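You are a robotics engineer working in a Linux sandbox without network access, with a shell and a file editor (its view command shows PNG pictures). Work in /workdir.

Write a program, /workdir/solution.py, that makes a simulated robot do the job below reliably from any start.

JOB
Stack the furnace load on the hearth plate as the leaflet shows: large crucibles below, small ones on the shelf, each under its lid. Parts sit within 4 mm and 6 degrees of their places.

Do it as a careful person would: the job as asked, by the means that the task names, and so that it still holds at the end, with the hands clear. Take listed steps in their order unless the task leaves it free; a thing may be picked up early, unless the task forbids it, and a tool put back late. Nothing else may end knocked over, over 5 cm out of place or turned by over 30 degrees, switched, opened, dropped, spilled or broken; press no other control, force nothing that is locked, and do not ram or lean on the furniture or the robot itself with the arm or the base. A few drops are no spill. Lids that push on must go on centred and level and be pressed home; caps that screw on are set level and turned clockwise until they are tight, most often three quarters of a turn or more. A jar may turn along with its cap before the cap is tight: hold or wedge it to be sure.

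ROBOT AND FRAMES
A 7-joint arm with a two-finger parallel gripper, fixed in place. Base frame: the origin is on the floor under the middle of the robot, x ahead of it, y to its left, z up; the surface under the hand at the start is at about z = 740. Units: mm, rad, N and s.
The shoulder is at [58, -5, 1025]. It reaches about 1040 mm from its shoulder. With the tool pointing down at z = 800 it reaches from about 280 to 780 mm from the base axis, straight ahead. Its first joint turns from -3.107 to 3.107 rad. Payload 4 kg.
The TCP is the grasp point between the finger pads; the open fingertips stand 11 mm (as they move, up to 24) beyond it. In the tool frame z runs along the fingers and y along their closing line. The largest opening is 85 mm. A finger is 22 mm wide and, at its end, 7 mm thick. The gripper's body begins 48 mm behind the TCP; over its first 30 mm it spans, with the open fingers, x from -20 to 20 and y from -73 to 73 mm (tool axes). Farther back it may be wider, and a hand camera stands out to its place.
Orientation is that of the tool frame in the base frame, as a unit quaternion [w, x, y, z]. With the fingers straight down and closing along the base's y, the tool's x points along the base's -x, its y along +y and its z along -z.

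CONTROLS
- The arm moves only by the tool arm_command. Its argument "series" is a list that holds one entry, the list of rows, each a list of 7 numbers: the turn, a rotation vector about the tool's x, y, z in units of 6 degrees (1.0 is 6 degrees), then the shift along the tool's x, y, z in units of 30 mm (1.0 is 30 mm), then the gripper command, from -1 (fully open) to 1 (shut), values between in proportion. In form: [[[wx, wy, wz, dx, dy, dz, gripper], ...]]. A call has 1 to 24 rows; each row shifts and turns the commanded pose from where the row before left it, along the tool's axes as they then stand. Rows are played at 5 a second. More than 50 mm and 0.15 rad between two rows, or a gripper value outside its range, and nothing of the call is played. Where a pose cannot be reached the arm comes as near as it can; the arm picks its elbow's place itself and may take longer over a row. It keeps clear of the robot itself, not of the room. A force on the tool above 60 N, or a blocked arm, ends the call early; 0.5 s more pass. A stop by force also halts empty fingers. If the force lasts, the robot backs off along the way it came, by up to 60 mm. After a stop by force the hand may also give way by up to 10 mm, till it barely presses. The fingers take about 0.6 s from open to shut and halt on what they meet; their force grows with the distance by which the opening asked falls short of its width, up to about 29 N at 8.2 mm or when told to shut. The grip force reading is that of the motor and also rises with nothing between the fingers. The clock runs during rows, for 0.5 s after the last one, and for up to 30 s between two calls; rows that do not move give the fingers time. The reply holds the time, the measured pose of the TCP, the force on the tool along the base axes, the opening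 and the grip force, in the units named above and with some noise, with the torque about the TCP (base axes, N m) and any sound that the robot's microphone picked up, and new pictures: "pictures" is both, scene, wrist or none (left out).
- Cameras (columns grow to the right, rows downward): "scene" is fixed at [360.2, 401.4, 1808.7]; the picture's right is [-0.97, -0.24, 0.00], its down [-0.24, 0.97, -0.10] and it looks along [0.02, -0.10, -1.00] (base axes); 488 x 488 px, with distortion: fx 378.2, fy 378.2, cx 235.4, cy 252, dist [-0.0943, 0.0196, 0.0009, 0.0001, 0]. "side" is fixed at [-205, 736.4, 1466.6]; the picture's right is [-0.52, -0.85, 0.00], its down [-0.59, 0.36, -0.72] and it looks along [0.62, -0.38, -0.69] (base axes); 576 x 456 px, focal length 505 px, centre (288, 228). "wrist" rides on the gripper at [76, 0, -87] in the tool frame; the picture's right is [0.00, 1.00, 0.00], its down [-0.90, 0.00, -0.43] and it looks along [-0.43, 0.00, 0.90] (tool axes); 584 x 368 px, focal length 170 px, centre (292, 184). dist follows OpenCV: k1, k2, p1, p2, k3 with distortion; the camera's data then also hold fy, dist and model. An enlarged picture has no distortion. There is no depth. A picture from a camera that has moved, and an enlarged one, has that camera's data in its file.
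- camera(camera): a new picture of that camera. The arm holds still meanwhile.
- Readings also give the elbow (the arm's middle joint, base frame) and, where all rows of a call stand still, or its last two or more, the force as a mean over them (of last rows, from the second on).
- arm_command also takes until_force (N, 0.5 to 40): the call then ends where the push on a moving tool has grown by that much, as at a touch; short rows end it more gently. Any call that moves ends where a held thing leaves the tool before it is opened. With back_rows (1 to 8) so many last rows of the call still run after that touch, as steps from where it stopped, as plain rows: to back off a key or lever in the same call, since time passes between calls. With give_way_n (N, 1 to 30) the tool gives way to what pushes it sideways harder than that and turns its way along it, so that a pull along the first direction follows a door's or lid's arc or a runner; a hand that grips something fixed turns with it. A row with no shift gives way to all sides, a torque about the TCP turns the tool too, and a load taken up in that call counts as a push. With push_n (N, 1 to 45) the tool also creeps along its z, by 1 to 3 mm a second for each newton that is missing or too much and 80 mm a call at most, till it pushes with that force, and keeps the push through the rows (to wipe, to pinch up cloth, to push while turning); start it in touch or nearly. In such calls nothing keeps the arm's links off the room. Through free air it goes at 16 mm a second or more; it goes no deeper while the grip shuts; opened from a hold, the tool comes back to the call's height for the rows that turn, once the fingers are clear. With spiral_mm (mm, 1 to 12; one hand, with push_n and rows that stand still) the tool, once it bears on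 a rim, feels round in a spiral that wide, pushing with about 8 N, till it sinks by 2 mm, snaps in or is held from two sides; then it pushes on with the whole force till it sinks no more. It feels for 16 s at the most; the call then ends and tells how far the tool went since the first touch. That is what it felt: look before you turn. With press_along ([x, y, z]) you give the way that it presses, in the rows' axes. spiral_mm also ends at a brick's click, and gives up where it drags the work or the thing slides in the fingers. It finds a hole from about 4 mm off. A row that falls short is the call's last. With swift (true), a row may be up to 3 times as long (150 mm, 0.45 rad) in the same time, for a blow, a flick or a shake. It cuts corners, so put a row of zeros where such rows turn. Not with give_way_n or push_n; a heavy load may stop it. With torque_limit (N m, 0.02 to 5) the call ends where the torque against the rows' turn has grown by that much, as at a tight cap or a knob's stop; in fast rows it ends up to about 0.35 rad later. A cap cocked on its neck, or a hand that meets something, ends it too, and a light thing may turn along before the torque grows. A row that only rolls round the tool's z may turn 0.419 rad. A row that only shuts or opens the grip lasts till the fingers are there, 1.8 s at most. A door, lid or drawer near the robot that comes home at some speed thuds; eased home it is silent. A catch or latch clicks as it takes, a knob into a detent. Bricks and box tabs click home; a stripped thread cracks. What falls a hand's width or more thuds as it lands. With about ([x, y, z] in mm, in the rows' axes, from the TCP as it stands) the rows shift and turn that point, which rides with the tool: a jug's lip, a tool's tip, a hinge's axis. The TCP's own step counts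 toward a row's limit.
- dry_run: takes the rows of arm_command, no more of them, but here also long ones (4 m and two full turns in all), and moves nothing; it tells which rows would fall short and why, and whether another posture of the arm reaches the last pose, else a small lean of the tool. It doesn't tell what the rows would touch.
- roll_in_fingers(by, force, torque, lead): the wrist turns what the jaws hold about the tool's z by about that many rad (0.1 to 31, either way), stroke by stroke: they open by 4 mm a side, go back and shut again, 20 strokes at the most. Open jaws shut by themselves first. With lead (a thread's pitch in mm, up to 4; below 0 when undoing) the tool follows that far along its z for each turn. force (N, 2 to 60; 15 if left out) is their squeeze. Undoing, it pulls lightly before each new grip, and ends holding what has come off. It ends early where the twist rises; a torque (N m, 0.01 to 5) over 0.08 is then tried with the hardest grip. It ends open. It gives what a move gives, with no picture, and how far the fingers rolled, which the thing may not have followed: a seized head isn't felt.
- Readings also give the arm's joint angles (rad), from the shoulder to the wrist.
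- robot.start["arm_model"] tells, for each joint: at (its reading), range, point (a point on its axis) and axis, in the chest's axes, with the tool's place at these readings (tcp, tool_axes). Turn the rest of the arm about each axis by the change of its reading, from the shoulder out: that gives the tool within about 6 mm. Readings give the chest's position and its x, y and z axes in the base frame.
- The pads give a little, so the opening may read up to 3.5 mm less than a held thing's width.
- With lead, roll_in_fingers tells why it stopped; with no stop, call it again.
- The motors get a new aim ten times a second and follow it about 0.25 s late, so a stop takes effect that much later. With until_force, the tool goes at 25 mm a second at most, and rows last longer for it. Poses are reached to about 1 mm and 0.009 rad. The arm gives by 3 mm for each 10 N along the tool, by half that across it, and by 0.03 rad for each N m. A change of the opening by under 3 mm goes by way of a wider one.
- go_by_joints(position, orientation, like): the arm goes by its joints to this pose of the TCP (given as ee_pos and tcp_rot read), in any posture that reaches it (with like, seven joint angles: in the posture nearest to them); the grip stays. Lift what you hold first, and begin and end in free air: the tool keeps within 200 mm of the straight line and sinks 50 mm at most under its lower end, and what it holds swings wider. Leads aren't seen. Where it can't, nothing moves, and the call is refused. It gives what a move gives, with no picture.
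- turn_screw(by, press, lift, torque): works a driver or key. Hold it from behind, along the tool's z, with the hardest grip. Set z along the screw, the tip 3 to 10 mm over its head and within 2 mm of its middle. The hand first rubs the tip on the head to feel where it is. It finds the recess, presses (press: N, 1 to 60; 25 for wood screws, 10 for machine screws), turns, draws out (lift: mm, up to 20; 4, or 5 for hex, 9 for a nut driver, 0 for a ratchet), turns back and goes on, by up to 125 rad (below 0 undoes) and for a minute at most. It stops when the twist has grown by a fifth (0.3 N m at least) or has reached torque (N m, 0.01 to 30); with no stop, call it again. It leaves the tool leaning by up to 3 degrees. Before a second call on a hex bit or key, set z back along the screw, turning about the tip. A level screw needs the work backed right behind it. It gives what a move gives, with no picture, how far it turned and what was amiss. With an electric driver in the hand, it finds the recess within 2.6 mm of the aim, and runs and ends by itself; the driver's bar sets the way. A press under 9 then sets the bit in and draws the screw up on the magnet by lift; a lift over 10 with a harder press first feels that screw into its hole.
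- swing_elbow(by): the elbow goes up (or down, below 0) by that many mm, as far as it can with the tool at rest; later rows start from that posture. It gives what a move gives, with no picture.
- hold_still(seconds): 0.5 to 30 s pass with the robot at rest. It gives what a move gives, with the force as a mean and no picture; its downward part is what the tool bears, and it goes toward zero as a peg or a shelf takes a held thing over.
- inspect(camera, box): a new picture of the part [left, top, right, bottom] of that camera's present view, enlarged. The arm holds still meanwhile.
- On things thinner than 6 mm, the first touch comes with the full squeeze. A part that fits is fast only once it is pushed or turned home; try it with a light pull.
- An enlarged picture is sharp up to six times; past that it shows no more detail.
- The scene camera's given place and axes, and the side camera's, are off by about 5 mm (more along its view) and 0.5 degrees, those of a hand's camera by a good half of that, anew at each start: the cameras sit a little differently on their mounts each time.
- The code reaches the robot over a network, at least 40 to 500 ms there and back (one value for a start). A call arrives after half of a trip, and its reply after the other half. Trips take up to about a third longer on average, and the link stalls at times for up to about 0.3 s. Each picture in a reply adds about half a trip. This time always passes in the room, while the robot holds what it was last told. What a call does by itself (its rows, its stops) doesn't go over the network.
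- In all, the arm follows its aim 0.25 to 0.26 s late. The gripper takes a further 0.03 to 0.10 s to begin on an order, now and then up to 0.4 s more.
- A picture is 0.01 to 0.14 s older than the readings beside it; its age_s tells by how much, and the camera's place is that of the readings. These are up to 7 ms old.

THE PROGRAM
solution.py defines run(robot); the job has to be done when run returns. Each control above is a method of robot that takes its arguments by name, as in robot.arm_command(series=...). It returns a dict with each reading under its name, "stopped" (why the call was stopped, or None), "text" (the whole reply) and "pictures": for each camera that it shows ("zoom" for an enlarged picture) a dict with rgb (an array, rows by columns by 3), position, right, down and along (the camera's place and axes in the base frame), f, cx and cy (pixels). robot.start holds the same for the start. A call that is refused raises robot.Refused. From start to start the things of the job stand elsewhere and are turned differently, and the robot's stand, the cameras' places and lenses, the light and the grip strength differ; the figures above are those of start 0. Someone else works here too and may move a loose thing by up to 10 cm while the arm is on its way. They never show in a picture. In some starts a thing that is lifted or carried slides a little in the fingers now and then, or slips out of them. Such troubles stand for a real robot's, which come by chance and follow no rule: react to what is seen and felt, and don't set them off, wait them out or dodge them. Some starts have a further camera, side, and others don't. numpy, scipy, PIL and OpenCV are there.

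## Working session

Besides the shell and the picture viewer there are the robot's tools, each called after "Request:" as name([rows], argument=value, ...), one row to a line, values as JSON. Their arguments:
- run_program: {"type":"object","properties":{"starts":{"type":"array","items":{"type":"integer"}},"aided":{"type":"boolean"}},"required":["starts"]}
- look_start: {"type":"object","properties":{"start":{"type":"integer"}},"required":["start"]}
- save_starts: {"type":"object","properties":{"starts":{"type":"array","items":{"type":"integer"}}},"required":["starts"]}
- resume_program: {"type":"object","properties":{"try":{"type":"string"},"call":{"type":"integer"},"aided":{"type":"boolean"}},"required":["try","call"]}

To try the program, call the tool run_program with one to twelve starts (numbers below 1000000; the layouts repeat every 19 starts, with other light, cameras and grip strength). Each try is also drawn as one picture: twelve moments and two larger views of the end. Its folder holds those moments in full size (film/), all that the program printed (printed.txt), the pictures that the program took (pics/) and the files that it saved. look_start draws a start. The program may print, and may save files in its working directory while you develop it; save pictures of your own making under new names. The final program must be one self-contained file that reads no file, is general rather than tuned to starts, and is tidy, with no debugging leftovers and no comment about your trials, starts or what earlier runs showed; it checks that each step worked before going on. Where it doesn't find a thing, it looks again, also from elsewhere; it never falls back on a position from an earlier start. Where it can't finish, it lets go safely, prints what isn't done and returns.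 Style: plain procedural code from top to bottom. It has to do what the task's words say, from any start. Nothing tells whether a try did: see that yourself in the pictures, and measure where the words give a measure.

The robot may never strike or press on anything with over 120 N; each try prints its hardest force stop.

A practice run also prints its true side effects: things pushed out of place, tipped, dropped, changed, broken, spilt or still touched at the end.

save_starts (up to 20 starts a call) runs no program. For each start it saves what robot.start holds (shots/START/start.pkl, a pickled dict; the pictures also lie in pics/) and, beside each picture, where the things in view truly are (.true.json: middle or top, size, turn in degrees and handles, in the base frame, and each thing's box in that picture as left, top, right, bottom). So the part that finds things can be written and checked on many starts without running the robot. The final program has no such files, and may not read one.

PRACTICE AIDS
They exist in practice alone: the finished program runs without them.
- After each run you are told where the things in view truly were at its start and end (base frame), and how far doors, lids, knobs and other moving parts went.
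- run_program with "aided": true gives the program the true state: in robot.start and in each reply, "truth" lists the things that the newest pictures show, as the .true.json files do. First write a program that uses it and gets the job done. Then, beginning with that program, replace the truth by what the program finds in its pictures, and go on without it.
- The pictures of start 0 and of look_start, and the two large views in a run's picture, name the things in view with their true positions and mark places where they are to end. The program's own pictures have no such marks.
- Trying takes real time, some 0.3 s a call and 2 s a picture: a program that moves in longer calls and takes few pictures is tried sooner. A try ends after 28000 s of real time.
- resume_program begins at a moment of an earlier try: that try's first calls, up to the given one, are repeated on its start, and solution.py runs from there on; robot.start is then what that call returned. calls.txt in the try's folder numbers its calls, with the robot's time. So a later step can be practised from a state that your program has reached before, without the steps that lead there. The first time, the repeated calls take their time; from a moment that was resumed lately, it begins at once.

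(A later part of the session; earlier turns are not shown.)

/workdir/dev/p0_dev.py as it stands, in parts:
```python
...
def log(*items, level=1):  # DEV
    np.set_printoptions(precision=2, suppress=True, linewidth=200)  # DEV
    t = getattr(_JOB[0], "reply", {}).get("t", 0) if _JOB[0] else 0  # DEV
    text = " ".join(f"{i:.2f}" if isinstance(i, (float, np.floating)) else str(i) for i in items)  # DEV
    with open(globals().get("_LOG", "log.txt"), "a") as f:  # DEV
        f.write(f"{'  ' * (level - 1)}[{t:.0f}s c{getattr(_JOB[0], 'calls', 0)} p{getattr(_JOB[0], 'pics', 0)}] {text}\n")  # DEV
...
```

```bash
cd /workdir/dev; cat p8_plan.py p9_work.py
```

```text
# ---------------------------------------------------------------- planning

def reach_margin(tcp, axes):
    """About how far a pose lies inside what the arm reaches with ease; below 0 it lies outside."""
    arm = tcp - WRIST_TO_TCP * axes[:, 2] - SHOULDER
    span, out = np.linalg.norm(arm), level(heading_of(arm))
    droop = np.arccos(np.clip((span ** 2 + FOREARM ** 2 - UPPER_ARM ** 2) / (2 * span * FOREARM), -1, 1))
    pitch = np.arctan2(arm[2], flat(arm)) - droop
    along = (np.cos(pitch) * out + np.sin(pitch) * UP) @ axes[:, 2]
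    under = (np.sin(pitch) * out - np.cos(pitch) * UP) @ axes[:, 2]
    return min(718 - span, span - 300, 200 * (under - 0.3), 200 * (along + 0.4),
               200 * (2.3 - abs(side_angle(tcp, axes))))


def box_points(low, high, pitch):
    steps = [np.linspace(a, b, int(np.ceil((b - a) / pitch)) + 1) for a, b in zip(low, high)]
    points = np.stack(np.meshgrid(*steps), -1).reshape(-1, 3)
    return points[((points == low) | (points == high)).any(1)]


def hand_points(opening):
    """Points on the fingers, the hand, its camera and the wrist, in the tool frame."""
    boxes = [*hand_boxes(opening), *np.array(HAND_BOXES, float)]
    return np.concatenate([box_points(low, high, 4.5 if high[2] > -20 else 9.0) for low, high in boxes]
                          + [ring(0, 0, z, radius, np.arange(28) * np.pi / 14)[0] for radius, z in HAND_RINGS])


def room_distance(job, points, skip=None):
    """How far each point is from the bench, the fixtures and the parts; 30 mm at the most."""
    distance = np.minimum(np.minimum(points[..., 2] - job.table, fixture_distance(job, points)), 30.0)
    for part in job.parts:
        if part is not skip:
            near = points[..., 2] < part.foot[2] + part.shape.height + 30
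            near[near] = flat(points[near] - part.foot) < part.shape.radius + 30
            distance[near] = np.minimum(distance[near], part_distance(part, points[near]))
    return distance


def clutter_distance(job, points):
    cell = ((points - job.cells[0, 0]) @ np.column_stack([job.ahead, job.right]) / CELL).round().astype(int)
    rows, columns = np.moveaxis(np.clip(cell, 0, np.array(job.clutter.shape) - 1), -1, 0)
    return np.min([np.hypot(gaps[rows, columns], np.maximum(points[..., 2] - job.table - height, 0))
                   for height, gaps in job.clutter_gaps], 0)


def cruising_pose(job, pose, cloud):
    """The pose raised until all of cloud (tool frame) is above whatever may stand around there."""
    tcp, axes = pose
    tops = [part.foot[2] + part.shape.height for part in job.parts
            if part is not job.load and flat(part.foot - tcp) < part.shape.radius + 90]
    lowest = max(tops + [job.table + SHAPES["prop"].height]) + 16
    return at_height(tcp, max(tcp[2], lowest - (cloud @ axes[2]).min())), axes


def way_is_clear(job, poses, cloud):
    for start, goal in zip(poses, poses[1:]):
        swing = abs(side_angle(*goal) - side_angle(*start))
        for share in np.linspace(0, 1, 2 + int(np.linalg.norm(goal[0] - start[0]) / 20 + swing * 5))[1:]:
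            tcp, axes = pose_between(start, goal, share)
            points = tcp + cloud @ axes.T
            if reach_margin(tcp, axes) < min(-6, reach_margin(*start)):
                return False
            if min(room_distance(job, points, job.load).min(), clutter_distance(job, points).min()) < job.berth:
                return False
    return True


def moving_points(job):
    """Points on the hand and its load, in the tool frame."""
    clouds = [hand_points(job.opening)]
    if job.load:
        corners = (np.concatenate(hulls(job.load)) - job.tcp) @ job.axes
        clouds.append(box_points(corners.min(0), corners.max(0), 9.0) if job.load.kind in PLATES else corners)
    return np.concatenate(clouds)


def travel(job, pose):
    """Goes up, over and round all obstacles to the cruising height above a pose."""
    cloud = moving_points(job)
    start, goal = cruising_pose(job, (job.tcp, job.axes), cloud), cruising_pose(job, pose, cloud)
    detours = [[(tcp + rise * UP - pull * job.ahead, axes)]
               for tcp, axes in (start, pose_between(start, goal, 0.5), goal)
               for pull in (0, 70, 140, 240, -80) for rise in (0, 35, 80, 170)]
    detours.sort(key=lambda via: np.linalg.norm(via[0][0] - start[0]) + np.linalg.norm(via[0][0] - goal[0]))
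    detours = [[]] + detours
    for job.berth in (12.0, 5.0, 1.5):
        via = next((via for via in detours if way_is_clear(job, [start, *via, goal], cloud)), None)
        if via is not None:
            log("travel", goal[0], "via", [v[0] for v in via], job.berth, level=2)  # DEV
            return all(move(job, *stop) for stop in [start, *via, goal]
                       if np.linalg.norm(stop[0] - job.tcp) > 3 or stop is goal)
    raise Trouble("there is no clear way for the hand")


def grasp_pose(shape, foot, heading, lean, width):
    axes = hand_axes(heading, lean)
    tips = shape.grip + 11 * abs(np.sin(lean))
    return foot + shape.pinch * UP + axes[:, 2] * ((shape.pinch - tips) / np.cos(lean) - fingertip(width)), axes


def pose_merit(job, pose, cloud, part, foot):
    """How good a pose is for gripping or leaving a part at foot; minus infinity if it won't do."""
    tcp, axes = pose
    load_bottom = ((foot - tcp) @ axes)[None]
    margin = min(reach_margin(*pose), reach_margin(*cruising_pose(job, pose, load_bottom)))
    if margin < 0:
        return -np.inf
    points = tcp + cloud @ axes.T
    clearance = room_distance(job, points, part).min()
    if clearance < 1.0:
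        return -np.inf
    eye = tcp + axes @ CAMERA_PLACE + 25 * UP
    sight = room_distance(job, foot + np.linspace(0.2, 0.8, 12)[:, None] * (eye - foot), part).min()
    return (min(clearance, clutter_distance(job, points).min() + 1, 9) + 0.1 * min(sight, 15)
            + 0.04 * min(margin, 40) - 0.7 * abs(side_angle(tcp, axes)))


def plan_transfer(job, part, seat):
    """The best way to hold a part so that it can be both picked up and set on its seat."""
    shape, goal = part.shape, seat_foot(seat)
    if part.kind == "shelf":
        own, there = heading_of(part.axes[:, 0]), heading_of(job.hearth.axes[:, 0])
        holds = [(2 * HANDLE_HALF[1 - k % 2], [own + k * np.pi / 2], [there + k * np.pi / 2], 2.0 * (k % 2))
                 for k in range(4)]
    else:
        headings = np.radians(np.arange(0, 360, 15.0))
        holds = [(shape.width, headings, headings, 0.0)]
    best = SimpleNamespace(merit=-np.inf)
    for width, pick_headings, place_headings, cost in holds:
        wide, narrow = hand_points(width + APPROACH_GAP), hand_points(width + RELEASE_GAP)
        for lean in (0.0, 0.12, 0.24, -0.15, 0.36, -0.3, 0.48, 0.6):
            handicap = cost + (14 if lean < 0 else 9) * abs(lean)
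            if best.merit > 2 * 12 - handicap:
                continue
            (pick_merit, pick), (place_merit, place) = (
                max((pose_merit(job, grasp_pose(shape, foot, h, lean, width), cloud, part, foot), h) for h in headings)
                for foot, cloud, headings in ((part.foot, wide, pick_headings), (goal, narrow, place_headings)))
            if pick_merit + place_merit - handicap > best.merit:
                best = SimpleNamespace(merit=pick_merit + place_merit - handicap, part=part, seat=seat, width=width,
                                       lean=lean, pick=pick, place=place)
                best.dev = (pick_merit, place_merit)  # DEV
    return best


def look_at(job, target, distance=340.0, turned=0.0, slant=0.17):
    """Takes the camera to where it sees the target from above, or as nearly so as the arm can."""
    cloud = moving_points(job)
    options = [(abs(lean - slant) + 0.4 * abs(extra) + abs(far - distance) / 300, lean, extra, far)
               for lean in np.arange(-0.3, 0.9, 0.08) for extra in np.arange(-1.2, 1.3, 0.3)
               for far in (distance, distance - 40, distance + 50)]
    for _, lean, extra, far in sorted(options):
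        axes = hand_axes(heading_of(job.ahead) + turned + extra, lean)
        tcp = target - axes @ (far * np.array([-0.174, 0.0, 0.985]) + CAMERA_PLACE)
        pose = cruising_pose(job, (tcp, axes), cloud)
        if reach_margin(*pose) > 10 and room_distance(job, pose[0] + cloud @ axes.T, job.load).min() > 25:
            return travel(job, pose)
    return False


def picture_of_bench(job, middle, half):
    across, along = half[0] * job.axes[:, 1], half[1] * level(hand_heading(job.axes))
    view = close_up(job, np.array([middle + across, middle - across, middle + along, middle - along]))
    view.middle = middle
    return view


def scan_bench(job, offset=0.0):
    """Pictures of the bench within the arm's reach, tile by tile."""
    columns = np.linspace(-380, job.wall - 150, int(np.ceil((job.wall + 230) / 230)) + 1) - offset
    tiles = [(u, 140 + offset) for u in columns] + [(u, 380 - offset) for u in columns[::-1]]
    views = []
    for u, v in tiles:
        middle = u * job.right + (job.front + v) * job.ahead + job.table * UP
        if look_at(job, middle):
            views.append(picture_of_bench(job, middle, (270, 170)))
    return views


def survey(job):
    """Finds the bench, the plates and the loose parts, and calibrates the wrist camera on the hearth plate."""
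    first = [make_view(job, picture, name == "wrist") for name, picture in job.robot.start["pictures"].items()]
    job.wrist_view = next(view for view in first if view.on_wrist)
    find_bench(job, first)
    find_leaflets(job, first)
    job.cells = grid(job.table * UP, job.right, np.arange(-800, job.wall, CELL), np.arange(job.front + 8, job.back, CELL))
    job.clutter, job.was_bare = np.zeros((2, *job.cells.shape[:2]), bool)
    update_clutter(job, [])
    for offset in (0.0, 70.0):
        views = scan_bench(job, offset)
        learn_bench_colour(job, views)
        find_leaflets(job, first + views)
        job.hearth = spot_plate(job, views, "hearth plate")
        if job.hearth is None:
            continue
        job.parts = [job.hearth]
        close = [close_up(job, hulls(job.hearth)[0])
                 for turned, slant in ((-1.3, 0.0), (0.0, 0.5), (1.3, 0.0), (0.0, -0.1))
                 if look_at(job, job.hearth.foot + 20 * UP, 230.0, turned, slant)]
        update_parts(job, views)
        if calibrate(job, views + close):
            job.parts = [job.hearth]
            job.clutter[:] = job.was_bare[:] = False
            update_parts(job, views)
            return
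    raise Trouble("the hearth plate was not found")


# ---------------------------------------------------------------- picking up

def hold(job, part, tcp, axes):
    """Notes where the part sits in the hand, given the hand's pose that goes with the part's."""
    job.load, job.load_foot, job.load_axes = part, (part.foot - tcp) @ axes, axes.T @ part.axes


def adopt(part, fitted):
    part.foot, part.axes = fitted.foot, fitted.axes


def look_around(job, point):
    """A picture of the bench round a point; tells whether all loose parts there are as they were known."""
    before = {part.identity for part in job.parts}
    update_parts(job, [picture_of_bench(job, at_height(point, job.table), (170, 110))])
    return before == {part.identity for part in job.parts}


def search_for(job, kind, attempt):
    """Looks for a part that is lacking: round the hand first, then all over the bench."""
    set_fingers(job, FULL_OPENING)
    middle = at_height(job.tcp, job.table)
    for turned in (0.0, 1.2, -1.2):
        if kind in lacking(job) and look_at(job, middle, 300.0, turned):
            update_parts(job, [picture_of_bench(job, middle, (250, 160))])
    if kind in lacking(job):
        update_parts(job, scan_bench(job, 35.0 * (attempt % 3)))


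def locate(job, view, part, span):
    """Fits a standing part to a picture, up to span away from where it was thought to be."""
    turning = span / 150 if part.kind in PLATES else 0
    found = search_pose(view, part, (span, span, 0, 0, 0, turning), others=job.parts)
    found, support = fit_pose(view, found, (3, 3, 0.1, 0, 0, turning), others=job.parts)
    log("locate", part.kind, found.foot - part.foot, support, level=2)  # DEV
    if support > 0.55:
        adopt(part, found)
    return support > 0.55


def pick_up(job, plan):
    """Takes a last look at the part from just above it, grips it and checks the grip."""
    part, shape = plan.part, plan.part.shape
    heading = heading_of(part.axes[:, 0])
    tcp, axes = grasp_pose(shape, part.foot, plan.pick, plan.lean, plan.width)
    above = shape.height - shape.grip + 10
    if not move(job, tcp + above * UP, axes, settle=True):
        return False
    view = close_up(job, np.concatenate(hulls(part)), 12.0)
    found = locate(job, view, part, 6.0)
    snap(job, view, [part])  # DEV
    if not found:
        return False
    turned = wrap(heading_of(part.axes[:, 0]) - heading)
    tcp, axes = grasp_pose(shape, part.foot, plan.pick + turned, plan.lean, plan.width)
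    bias = view.tcp - job.tcp
    move(job, tcp - bias + (above - 7) * UP, axes)
    if not move(job, tcp - bias + 3 * UP, axes, until_force=5.0):
        return False
    move(job, tcp - bias)
    log("grip at", (job.tcp + bias - tcp) @ axes, "bias", bias, level=2)  # DEV
    set_fingers(job, 0.0)
    log("width", job.opening, job.reply["grasp_force"], np.array(job.reply["contact_force"]), level=2)  # DEV
    if not -4.5 < job.opening - plan.width < 2.5:
        set_fingers(job, plan.width + APPROACH_GAP)
        return False
    hold(job, part, job.tcp + bias, job.axes)
    job.load_foot[1] = 0.0
    job.load_width = job.opening
    move(job, job.tcp + 14 * UP, step=7.0)
    return True


# ---------------------------------------------------------------- setting down

def seat_foot(seat):
    return on_part(seat.support, seat.offset)


def still_held(job):
    return job.opening > job.load_width - 2.5


def see_load(job, view):
    """Measures how the load sits in the fingers. Tells whether it was seen there."""
    load, frame = job.load, view.tool_axes
    load.foot, load.axes = view.tcp + frame @ job.load_foot, frame @ job.load_axes
    slack = (2, 0.5, 0.5, 0.005, 0.001 * load.shape.height, 0.01 * (load.kind in PLATES))
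    fits = [fit_pose(view, load, slack, frame)]
    if fits[0][1] < 0.85:
        slid = search_pose(view, load, (6, 0, 8, 0, 0.2, 0), frame)
        fits.append(fit_pose(view, slid, np.array(slack) * (1, 1, 4, 1, 4, 1), frame))
    found, support = max(fits, key=lambda fit: fit[1] + 0.05 * (fit is fits[0]))
    log("load", (found.foot - load.foot) @ frame, "tilt", turn_between(load.axes, found.axes) @ load.axes.T @ frame * 57.3, "y", (found.foot - view.tcp) @ frame[:, 1], np.array([f[1] for f in fits]), level=2)  # DEV
    if support > 0.5:
        adopt(load, found)
        hold(job, load, view.tcp, frame)
    return support > 0.5


def picture_of_seat(job, seat, around):
    rim = ring(*seat_foot(seat) + seat.depth * UP, job.load.shape.radius + around, np.arange(8) * np.pi / 4)[0]
    return close_up(job, np.concatenate([*hulls(job.load), *([] if job.load.kind in PLATES else [rim])]), 8.0)


def aim(job, seat, height):
    """The hand's pose that stands the load upright at this height above its seat."""
    correction = np.cross(job.load.axes[:, 2], seat.support.axes[:, 2])
    if job.load.kind in PLATES:
        correction += wrap(heading_of(job.hearth.axes[:, 0]) - heading_of(job.load.axes[:, 0])) * UP
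    axes = turn(correction) @ job.axes
    return seat_foot(seat) + height * UP - axes @ job.load_foot, axes


def lower_into(job, seat):
    """Steps down to the rim, making up for the arm's errors, and goes on by feel. Tells whether the load sank in."""
    move(job, *aim(job, seat, seat.depth + 7))
    for height in (4.0, 2.5, 1.8, 1.5):
        miss = job.load.foot - seat_foot(seat)
        log("miss", height, miss, level=2)  # DEV
        if flat(miss) < 0.55 and miss[2] < seat.depth + 5:
            break
        move(job, job.tcp - miss * (0.6, 0.6, 1) + (seat.depth + height) * UP)
    left = (job.load.foot - seat_foot(seat))[2]
    for push in range(3):
        before = left
        move(job, job.tcp - (left + 1.5) * UP, step=0.9, until_force=4.0)
        left = (job.load.foot - seat_foot(seat))[2]
        log("down", job.load.foot - seat_foot(seat), np.array(job.reply["contact_force"]), bool(job.reply["stopped"]), level=2)  # DEV
        if left < 1.0 or left > before - 0.6:
            break
    return left < 2.0


def set_down(job, plan):
    """Carries the load to its seat, lines it up by sight and lowers it until it stands."""
    seat = plan.seat
    pose = grasp_pose(job.load.shape, seat_foot(seat), plan.place, plan.lean, plan.width)
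    if not travel(job, pose) or not still_held(job):
        return False
    view = picture_of_seat(job, seat, 20.0)
    see_load(job, view)
    if job.load.kind not in PLATES:
        locate(job, view, seat.support, 6.0)
    snap(job, view, [job.load, seat.support])  # DEV
    for attempt in range(4):
        move(job, *aim(job, seat, seat.depth + 16), settle=True)
        view = picture_of_seat(job, seat, 3.0)
        seen = see_load(job, view)
        if seat.support.kind not in PLATES:
            locate(job, view, seat.support, 2.0)
        snap(job, view, [job.load, seat.support])  # DEV
        if seen:
            hold(job, job.load, job.tcp, job.axes)
        if not still_held(job):
            return False
        if lower_into(job, seat):
            return True
    return False


def release(job, plan):
    """Opens the fingers, backs away and checks by sight that the part sits on its seat."""
    part, seat = job.load, plan.seat
    job.load = None
    part.foot, part.axes = seat_foot(seat), seat.support.axes
    set_fingers(job, plan.width + RELEASE_GAP)
    move(job, job.tcp + (part.shape.height - part.shape.grip + 12) * UP, step=15.0, settle=True)
    view = close_up(job, np.concatenate(hulls(part)), 10.0)
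    found, support = fit_pose(view, part, (2, 2, 2, 0.03, 0.03, 0.02 * (part.kind in PLATES)), others=job.parts)
    log("seated", part.kind, found.foot - part.foot, "tilt", found.axes[:2, 2] * 57.3, support)  # DEV
    locate(job, view, part, 2.0)
    snap(job, view, [part])  # DEV
    part.seat = seat


def stack(job, kind, seats):
    """Fetches parts of one kind until all these seats are filled."""
    for attempt in range(4 * len(seats) + 4):
        free = [seat for seat in seats if all(part.seat is not seat for part in job.parts)]
        if not free:
            return
        if kind in lacking(job):
            search_for(job, kind, attempt)
        loose = sorted((part for part in parts_of(job, kind) if part.seat is None), key=lambda p: flat(p.foot - job.tcp))
        plan = next((plan for part in loose for plan in [plan_transfer(job, part, free[0])] if plan.merit > 0), None)
        if plan is None:
            continue
        log("PLAN", kind, plan.part.foot, "lean", plan.lean, "merits", np.array(plan.dev), "headings", np.degrees([plan.pick, plan.place]))  # DEV
        set_fingers(job, plan.width + APPROACH_GAP)
        travel(job, grasp_pose(plan.part.shape, plan.part.foot, plan.pick, plan.lean, plan.width))
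        if not look_around(job, plan.part.foot):
            continue
        if not pick_up(job, plan):
            travel(job, (job.tcp, job.axes))
            look_around(job, plan.part.foot)
            continue
        if not set_down(job, plan):
            if not still_held(job):  # DEV
                set_fingers(job, 85); job.load = None; m = at_height(job.tcp, job.table); look_at(job, m, 260.0); picture_of_bench(job, m, (200, 120))  # DEV
            raise Trouble(f"a {kind} could not be set down")
        release(job, plan)
    raise Trouble(f"not every {kind} is in its place")


def run(robot):
    job = SimpleNamespace(robot=robot, grip=-1.0, mount=np.zeros(6), table=740.0, parts=[], hearth=None, load=None)
    _JOB[0] = job  # DEV
    take_readings(job, robot.start)
    try:
        survey(job)
        import pickle  # DEV
        pickle.dump({k: v for k, v in vars(job).items() if k not in ("robot", "reply")}, open("job.pkl", "wb"))  # DEV
        for kind, support_kind, places, rise, depth in STEPS:
            stack(job, kind, [SimpleNamespace(support=support, offset=(x, y, rise), depth=depth)
                              for support in parts_of(job, support_kind) for x, y in places])
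        print("The furnace load is stacked.")
    except Trouble as trouble:
        print("Not done:", trouble)
    travel(job, (job.tcp + 60 * UP, job.axes))
```

```bash
cd /workdir; ls; ls -d */ ; ls -t runs 2>/dev/null | head; cat dev/ov.py; cat dev/common.py; cat dev/f1.py
```

```text
__pycache__
dev
pics
runs
shots
solution.py
start0
__pycache__/
dev/
pics/
runs/
shots/
start0/
008_start0
007_start2
007_start3
007_start0
007_start1
007_start4
007_start6
006_start9
006_start5
005_start14
import sys,glob,common,numpy as np
from PIL import Image
ims=[]
for a in sys.argv[1:]:
    run,ns=a.split(':')
    files=sorted(glob.glob(f'../runs/{run}/pics/*zoom.png'))
    for n in ns.split(','):
        raw=n.endswith('r');n=int(n.rstrip('r'))
        f=glob.glob(f'../runs/{run}/ov_{n:03d}.jpg')
        ims.append(np.array(Image.open(f[0] if f and not raw else files[n-1]).convert('RGB')))
common.sheet(ims,2 if len(ims) in(2,4) else min(3,len(ims)),'/tmp/a.png')
import pickle,json,glob,numpy as np,cv2
from PIL import Image
def project(cam,P):
    P=np.asarray(P,float)-np.asarray(cam['position'])
    z=P@np.asarray(cam['along']); x=P@np.asarray(cam['right'])/z; y=P@np.asarray(cam['down'])/z
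    if cam.get('dist') is not None:
        k1,k2,p1,p2,k3=cam['dist']; r2=x*x+y*y; s=1+k1*r2+k2*r2*r2+k3*r2**3
        x,y=x*s+2*p1*x*y+p2*(r2+2*x*x), y*s+p1*(r2+2*y*y)+2*p2*x*y
    return np.stack([cam['f']*x+cam['cx'],cam.get('fy',cam['f'])*y+cam['cy']],-1)
def ortho(cam,c,yaw,z,w,h,s):
    u,v=np.meshgrid((np.arange(int(w*s))+.5)/s-w/2,h/2-(np.arange(int(h*s))+.5)/s)
    ca,sa=np.cos(yaw),np.sin(yaw)
    P=np.stack([c[0]+ca*u-sa*v,c[1]+sa*u+ca*v,np.full_like(u,z)],-1)
    m=project(cam,P).astype(np.float32)-.5
    return cv2.remap(cam['rgb'],m[...,0],m[...,1],cv2.INTER_CUBIC)
def start(s): return pickle.load(open(f'/workdir/shots/{s}/start.pkl','rb'))
def truth(s):
    T={}
    for f in glob.glob(f'/workdir/shots/{s}/pics/*.true.json'):
        for t in json.load(open(f))['things']: T[(t['name'],tuple(t['centre']))]=t
    return list(T.values())
def loadpic(path):
    c=json.load(open(path.replace('.png','.json')))
    for k in ('position','right','down','along'): c[k]=np.array(c[k])
    c['rgb']=np.array(Image.open(path).convert('RGB')); return c
def sheet(ims,n,path):
    h=max(i.shape[0] for i in ims); w=max(i.shape[1] for i in ims)
    W=Image.new('RGB',(w*n,h*((len(ims)+n-1)//n)))
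    for i,im in enumerate(ims): W.paste(Image.fromarray(im),(w*(i%n),h*(i//n)))
    W.save(path)
import sys,pickle,time
_LOG='/tmp/log.txt'
exec(open('../solution.py').read())
import common
ims=[]
for run in sys.argv[1:]:
    job=SimpleNamespace(**pickle.load(open(f'../runs/{run}/job.pkl','rb')))
    loose=[p for p in job.parts if p is not job.hearth]
    job.parts=[job.hearth]
    for kind,sk,places,rise,depth in STEPS:
        for sup in parts_of(job,sk):
            for x,y in places:
                p=make_part(kind,on_part(sup,(x,y,rise)),heading_of(job.hearth.axes[:,0]));job.parts.append(p)
    job.parts=[p for p in job.parts if not p.kind.startswith('large')]
    us=np.arange(-760,-10,20.);vs=np.arange(20,560,20.)
    im=np.zeros((len(vs),len(us),3),np.uint8);sh=SHAPES['small lid'];cloud=hand_points(sh.width+14)
    t=time.time()
    for i,v in enumerate(vs):
        for j,u in enumerate(us):
            foot=(job.wall+u)*job.right+(job.front+v)*job.ahead+job.table*UP
            if room_distance(job,(foot+19*UP)[None])[0]<18.9 or (v>390 and fixture_distance(job,foot)<20): im[i,j]=60;continue
            best=-99
            for lean in (0,.24,-.15,.48,-.3,.6):
                for h in np.radians(np.arange(0,360,15.)):
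                    tcp,A=grasp_pose(sh,foot,h,lean,sh.width)
                    if min(reach_margin(tcp,A),reach_margin(tcp+100*UP,A))<0: continue
                    best=max(best,room_distance(job,tcp+cloud@A.T).min())
                    if best>8: break
                if best>8: break
            im[i,j]=(0,160,0) if best>8 else (200,200,0) if best>4 else (255,120,0) if best>1 else (255,0,0) if best>-99 else (120,0,120)
    im=cv2.resize(im[::-1],None,fx=14,fy=14,interpolation=cv2.INTER_NEAREST)
    for p in loose:
        if p.kind.startswith('small') or p.kind=='prop': cv2.circle(im,(int(((p.foot@job.right-job.wall+770)/20)*14),int(im.shape[0]-(p.foot@job.ahead-job.front-10)/20*14)),9,(255,255,255) if p.kind!='prop' else (0,0,0),2)
    ims.append(im)
common.sheet(ims,3,'/tmp/a.png')
```

```bash
cd /workdir; ls runs/007_start4 | grep -v ov_; ls runs/007_start4/film; grep -v "spot" runs/007_start4/log.txt | sed -n 20,90p
```

```text
calls.txt
film
film.png
job.pkl
log.txt
pics
printed.txt
solution.py
states.pkl
00_0s.png
01_25s.png
02_60s.png
03_85s.png
04_111s.png
05_144s.png
06_191s.png
07_241s.png
08_299s.png
09_374s.png
10_464s.png
11_570s.png
[35s c24 p12] found large crucible [200.6  610.48 740.  ] 0.97
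[35s c24 p12] found small lid [619.35 504.25 740.  ] 0.92
[35s c24 p12] found small lid [610.15 263.59 740.  ] 0.91
[35s c24 p12] found large lid [365.82 659.38 740.  ] 0.91
[35s c24 p12] found small lid [667.79 374.57 740.  ] 0.91
[35s c24 p12] found small lid [507.15 389.83 740.  ] 0.89
[35s c24 p12] found small crucible [449.9  237.46 740.  ] 0.88
[35s c24 p12] found large lid [259.25 683.18 740.  ] 0.87
[35s c24 p12] found large lid [274.49 499.03 740.  ] 0.78
[35s c24 p12] found large lid [173.92 528.36 740.  ] 0.76
[35s c24 p12] found prop [438.05 652.95 740.  ] 0.64
[35s c24 p12] found prop [581.99 349.04 740.  ] 0.63
[35s c24 p12] found large crucible [ 47.19 609.95 740.  ] 0.61
[35s c24 p12] found prop [707.55 331.74 740.  ] 0.50
[35s c24 p12] calibrated [-3.32  0.77  0.98 -4.16 -0.23  1.01] [432.39 519.93 739.25]
[35s c24 p12] plate shelf [359.76 375.65 738.75] 0.95 [np.float64(0.7457627118644068), np.float64(1.0)]
[35s c24 p12] found large crucible [288.83 626.73 739.25] 1.00
[35s c24 p12] found small crucible [655.42 454.82 739.25] 1.00
[35s c24 p12] found small crucible [521.9  334.41 739.25] 0.99
[35s c24 p12] found large crucible [196.59 611.17 739.25] 0.98
[35s c24 p12] found large crucible [310.23 724.56 739.25] 0.96
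[35s c24 p12] found small crucible [519.62 247.01 739.25] 0.95
[35s c24 p12] found large lid [361.8  660.17 739.25] 0.93
[35s c24 p12] found small lid [503.06 390.37 739.25] 0.93
[35s c24 p12] found small lid [615.1  504.84 739.25] 0.92
[35s c24 p12] found small lid [606.13 264.18 739.25] 0.91
[35s c24 p12] found small lid [663.77 375.36 739.25] 0.90
[35s c24 p12] found small crucible [445.82 238.04 739.25] 0.89
[35s c24 p12] found large lid [255.06 683.68 739.25] 0.89
[35s c24 p12] found large lid [270.45 499.69 739.25] 0.78
[35s c24 p12] found large lid [169.77 528.86 739.25] 0.77
[35s c24 p12] found prop [577.73 349.43 739.25] 0.64
[35s c24 p12] found large crucible [ 43.09 610.73 739.25] 0.64
[35s c24 p12] found prop [433.8  653.89 739.25] 0.60
[35s c24 p12] found prop [703.41 332.39 739.25] 0.48
[35s c24 p12] PLAN large crucible [288.83 626.73 739.25] lean 0.12 merits [12.04 12.06] headings [75. 60.]
  [47s c25 p12] travel [288.6  625.89 861.2 ] via [] 12.00
  [51s c29 p14] locate large crucible [-0.55  0.06 -0.03] 0.96
  [54s c32 p14] grip at [0.45 0.04 0.06] bias [ 0.52 -0.03 -0.01]
  [55s c33 p14] width 37.50 28.80 [0.3 0.7 0.2]
  [56s c34 p14] travel [433.81 564.39 880.61] via [] 12.00
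  [60s c37 p15] load [ 0.11 -0.2  -0.07] tilt [-0.08 -0.26 -0.  ] y -0.20 [0.81 0.67]
  [60s c37 p15] locate hearth plate [-0.19 -0.15 -0.05] 0.87
  [61s c39 p16] load [-0.01  0.01  0.04] tilt [-0.02 -0.03 -0.  ] y -0.19 [0.83 0.68]
  [62s c40 p16] miss 4.00 [-1.07 -0.55 13.35]
  [63s c41 p16] miss 2.50 [-0.48 -0.02 11.85]
  [67s c42 p16] down [-1.17  1.15  0.15] [0.9 0.1 2. ] True
[70s c45 p17] seated large crucible [-1.13  0.8   0.02] tilt [-0.23  0.01] 0.92
  [70s c45 p17] locate large crucible [-1.27  0.8   0.  ] 0.91
[70s c45 p17] PLAN large crucible [310.23 724.56 739.25] lean 0.36 merits [12.05 11.81] headings [75. 75.]
  [72s c46 p17] travel [309.4  721.46 862.81] via [] 12.00
  [76s c51 p19] locate large crucible [-0.44  0.52 -0.01] 0.92
  [79s c54 p19] grip at [ 0.19 -0.42 -0.15] bias [ 0.19 -0.09 -0.25]
  [80s c55 p19] width 37.70 29.10 [ 1.2  1.1 -1.2]
  [81s c56 p19] travel [476.59 514.73 882.59] via [] 12.00
  [85s c59 p20] load [ 0.06 -0.4   0.13] tilt [-0.18 -0.28 -0.  ] y -0.40 [0.87]
  [85s c59 p20] locate hearth plate [ 0.11  0.5  -0.01] 0.97
  [87s c61 p21] load [-0.    0.01  0.07] tilt [-0.01  0.06  0.  ] y -0.39 [0.86]
  [88s c62 p21] miss 4.00 [ 0.16  0.93 14.17]
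  [88s c63 p21] miss 2.50 [-0.    1.18 10.17]
  [89s c64 p21] miss 1.80 [ 0.26 -0.37 10.27]
  [93s c65 p21] down [ 0.37 -0.08  0.67] [-0.5  0.4  1.3] True
[96s c68 p22] seated large crucible [0.44 0.04 0.44] tilt [-0.15 -0.12] 0.87
  [96s c68 p22] locate large crucible [ 0.35 -0.11  0.05] 0.88
[96s c68 p22] PLAN large crucible [196.59 611.17 739.25] lean 0.00 merits [12.07 12.08] headings [75. 60.]
  [97s c69 p22] travel [196.59 611.17 860.23] via [] 12.00
  [102s c74 p24] locate large crucible [-0.5  -0.07 -0.02] 0.94
  [106s c77 p24] grip at [-0.11 -0.76  0.08] bias [ 0.52 -0.01  0.17]
  [107s c78 p24] width 36.50 29.20 [ 0.6  0.6 -0.4]
  [108s c79 p24] travel [387.1  522.14 879.55] via [] 12.00
  [111s c82 p25] load [ 0.15 -0.36  0.  ] tilt [-0.11 -0.2  -0.  ] y -0.36 [0.87]
```

View /workdir/start0/pics/000_scene.png

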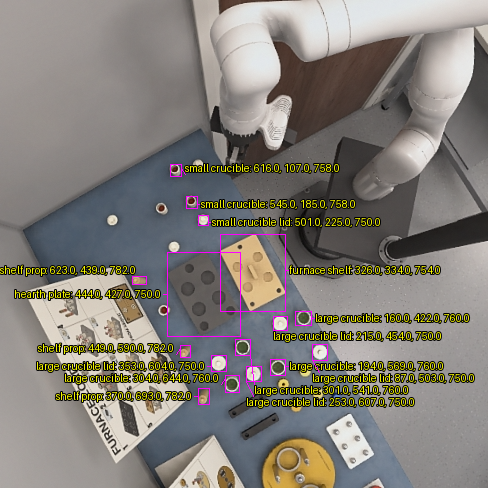

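```bash
cd /workdir/dev; cat > st.py <<'EOF'
import sys,re,glob,collections,numpy as np
# statistics of the logs: python3 st.py 007
S=collections.defaultdict(list)
def vec(s): return np.array([float(x) for x in s.split()])
for f in sorted(x for a in sys.argv[1:] for x in glob.glob(f'../runs/{a}*/log.txt')):
    phase=None;kind=None
    for l in open(f):
        b=l.split('] ',1)[1].strip()
        vs=[vec(x) for x in re.findall(r'\[([-\d\. e]+)\]',b)]
        if b.startswith('PLAN'): phase='pick';kind=re.match(r'PLAN (\D+?) \[',b).group(1);S['lean '+kind].append(abs(float(re.search(r'lean (\S+)',b).group(1))));S['merit '+kind].append(vs[1].min())
        elif b.startswith('width'): phase='carry'
        elif b.startswith('seated'):
            phase='after';S['seated sup '+kind].append(float(b.split()[-1]));S['seated xy '+kind].append(np.hypot(*vs[0][:2]));S['seated dz '+kind].append(vs[0][2]);S['seated tilt '+kind].append(np.hypot(*vs[1]))
        elif b.startswith('locate'):
            k=re.match(r'locate (\D+?) \[',b).group(1);S[f'locate {phase} {kind} / {k}'].append(float(b.split()[-1]))
        elif b.startswith('load'):
            S['load sup '+kind].append(vs[-1].max());S['load move '+kind].append(np.linalg.norm(vs[0]))
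for k in sorted(S):
    v=np.array(S[k]);print(f'{k:50s} n={len(v):3d}',np.round(np.percentile(v,[0,5,50,95,100]),2))
EOF
python3 st.py 007; grep -h "load" ../runs/006_start5/log.txt ../runs/007_start6/log.txt | awk '{split($0,a,"[][]"); split(a[4],v," "); if (v[3]>1.5||v[3]<-1.5) print}'
```

```text
lean large crucible                                n= 24 [0.   0.   0.   0.46 0.48]
lean large lid                                     n= 24 [0.   0.   0.   0.24 0.24]
lean prop                                          n= 18 [0.   0.   0.12 0.36 0.36]
lean shelf                                         n=  7 [0. 0. 0. 0. 0.]
lean small crucible                                n= 23 [0.   0.   0.   0.35 0.6 ]
lean small lid                                     n= 19 [0.   0.   0.   0.24 0.24]
load move large crucible                           n= 48 [0.01 0.03 0.17 0.75 1.11]
load move large lid                                n= 48 [0.02 0.03 0.18 0.98 2.49]
load move prop                                     n= 36 [ 0.03  0.08  0.28  0.74 13.05]
load move shelf                                    n= 12 [0.03 0.03 0.25 0.76 0.79]
load move small crucible                           n= 46 [1.000e-02 1.000e-02 1.900e-01 1.050e+00 1.221e+01]
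load move small lid                                n= 41 [0.01 0.04 0.3  0.81 1.05]
load sup large crucible                            n= 48 [0.79 0.8  0.86 0.93 0.96]
load sup large lid                                 n= 48 [0.76 0.83 0.9  0.95 0.97]
load sup prop                                      n= 36 [0.78 0.86 0.94 0.98 0.99]
load sup shelf                                     n= 12 [0.96 0.97 0.98 0.99 0.99]
load sup small crucible                            n= 46 [0.66 0.81 0.88 0.93 0.97]
load sup small lid                                 n= 41 [0.8  0.82 0.91 0.98 1.  ]
locate after large crucible / large crucible       n= 24 [0.86 0.88 0.91 0.98 0.98]
locate after large lid / large lid                 n= 24 [0.59 0.63 0.76 0.87 0.89]
locate after prop / prop                           n= 18 [0.9  0.91 0.98 1.   1.  ]
locate after shelf / shelf                         n=  6 [0.93 0.94 0.98 0.99 0.99]
locate after small crucible / small crucible       n= 23 [0.32 0.82 0.88 0.91 0.92]
locate after small lid / small lid                 n= 18 [0.54 0.54 0.66 0.86 0.91]
locate carry large crucible / hearth plate         n= 24 [0.8  0.83 0.96 0.99 1.  ]
locate carry large lid / large crucible            n= 48 [0.   0.   0.98 1.   1.  ]
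locate carry prop / hearth plate                   n= 18 [0.65 0.68 0.84 1.   1.  ]
locate carry small crucible / shelf                n= 23 [0.   0.7  0.93 0.98 0.99]
locate carry small lid / small crucible            n= 41 [0.   0.16 0.93 1.   1.  ]
locate pick large crucible / large crucible        n= 24 [0.71 0.82 0.94 0.96 0.97]
locate pick large lid / large lid                  n= 24 [0.68 0.75 0.89 0.98 1.  ]
locate pick prop / prop                            n= 18 [0.9  0.91 0.98 0.99 1.  ]
locate pick shelf / shelf                          n=  7 [0.05 0.32 0.97 0.98 0.98]
locate pick small crucible / small crucible        n= 23 [0.69 0.87 0.91 0.96 0.96]
locate pick small lid / small lid                  n= 19 [0.77 0.78 0.82 0.87 0.9 ]
merit large crucible                               n= 24 [11.29 11.45 11.8  12.07 12.09]
merit large lid                                    n= 24 [4.02 7.78 8.61 8.67 8.67]
merit prop                                         n= 18 [10.73 10.85 11.43 12.04 12.05]
merit shelf                                        n=  7 [ 3.29  5.62 11.11 11.15 11.15]
merit small crucible                               n= 23 [ 6.84  8.51 11.78 11.89 11.93]
merit small lid                                    n= 19 [8.31 8.55 8.63 8.68 8.72]
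seated dz large crucible                           n= 24 [-0.13 -0.11  0.12  0.44  0.45]
seated dz large lid                                n= 24 [-2.74 -2.52 -0.74 -0.34 -0.23]
seated dz prop                                     n= 18 [-0.15 -0.05  0.56  0.97  1.28]
seated dz shelf                                    n=  6 [-1.12 -1.11 -0.9  -0.64 -0.62]
seated dz small crucible                           n= 23 [-0.27  0.15  0.51  0.74  1.01]
seated dz small lid                                n= 18 [-2.26 -1.79 -0.29  0.52  0.6 ]
seated sup large crucible                          n= 24 [0.87 0.87 0.91 0.97 0.97]
seated sup large lid                               n= 24 [0.68 0.7  0.84 0.93 0.97]
seated sup prop                                    n= 18 [0.83 0.86 0.98 1.   1.  ]
seated sup shelf                                   n=  6 [0.97 0.97 0.99 1.   1.  ]
seated sup small crucible                          n= 23 [0.29 0.8  0.87 0.9  0.92]
seated sup small lid                               n= 18 [0.46 0.62 0.76 0.91 0.91]
seated tilt large crucible                         n= 24 [0.01 0.02 0.16 0.23 0.32]
seated tilt large lid                              n= 24 [0.12 0.28 0.65 1.64 1.79]
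seated tilt prop                                   n= 18 [0.04 0.08 0.38 0.55 0.65]
seated tilt shelf                                  n=  6 [0.15 0.16 0.21 0.41 0.43]
seated tilt small crucible                         n= 23 [0.02 0.02 0.13 0.42 0.81]
seated tilt small lid                              n= 18 [0.1  0.27 2.42 3.79 4.92]
seated xy large crucible                           n= 24 [0.17 0.26 1.   1.52 1.57]
seated xy large lid                                n= 24 [0.2  0.3  0.79 1.39 1.79]
seated xy prop                                     n= 18 [0.08 0.24 0.73 1.01 1.03]
seated xy shelf                                    n=  6 [0.05 0.13 0.68 1.67 1.79]
seated xy small crucible                           n= 23 [0.39 0.44 0.77 1.33 3.97]
seated xy small lid                                n= 18 [0.36 0.43 1.06 1.63 1.65]
  [143s c114 p32] load [-1.18 -0.    3.23] tilt [-0.72  0.13 -0.  ] y 0.12 0.76
  [170s c139 p37] load [-1.25  0.05  3.22] tilt [-0.48 -0.18 -0.  ] y 0.32 0.75
  [223s c191 p46] load [-0.99  0.02  1.54] tilt [ 0.81  0.11 -0.  ] y 0.02 0.92
  [249s c218 p51] load [-1.25  0.06  1.69] tilt [ 1.34  0.12 -0.  ] y 0.06 0.88
  [578s c516 p107] load [-1.83  0.26  1.91] tilt [ 2.74 -0.23 -0.  ] y 0.26 0.92
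  [606s c543 p112] load [-1.51  0.11  1.85] tilt [ 2.48  0.23 -0.  ] y 0.11 0.91
  [631s c568 p117] load [-1.82  0.06  1.9 ] tilt [ 2.97  0.1  -0.  ] y 0.06 0.96
  [366s c244 p60] load [-4.83  1.27 12.06] tilt [-1.09 -0.54  0.02] y 1.27 [0.5  0.96]
```

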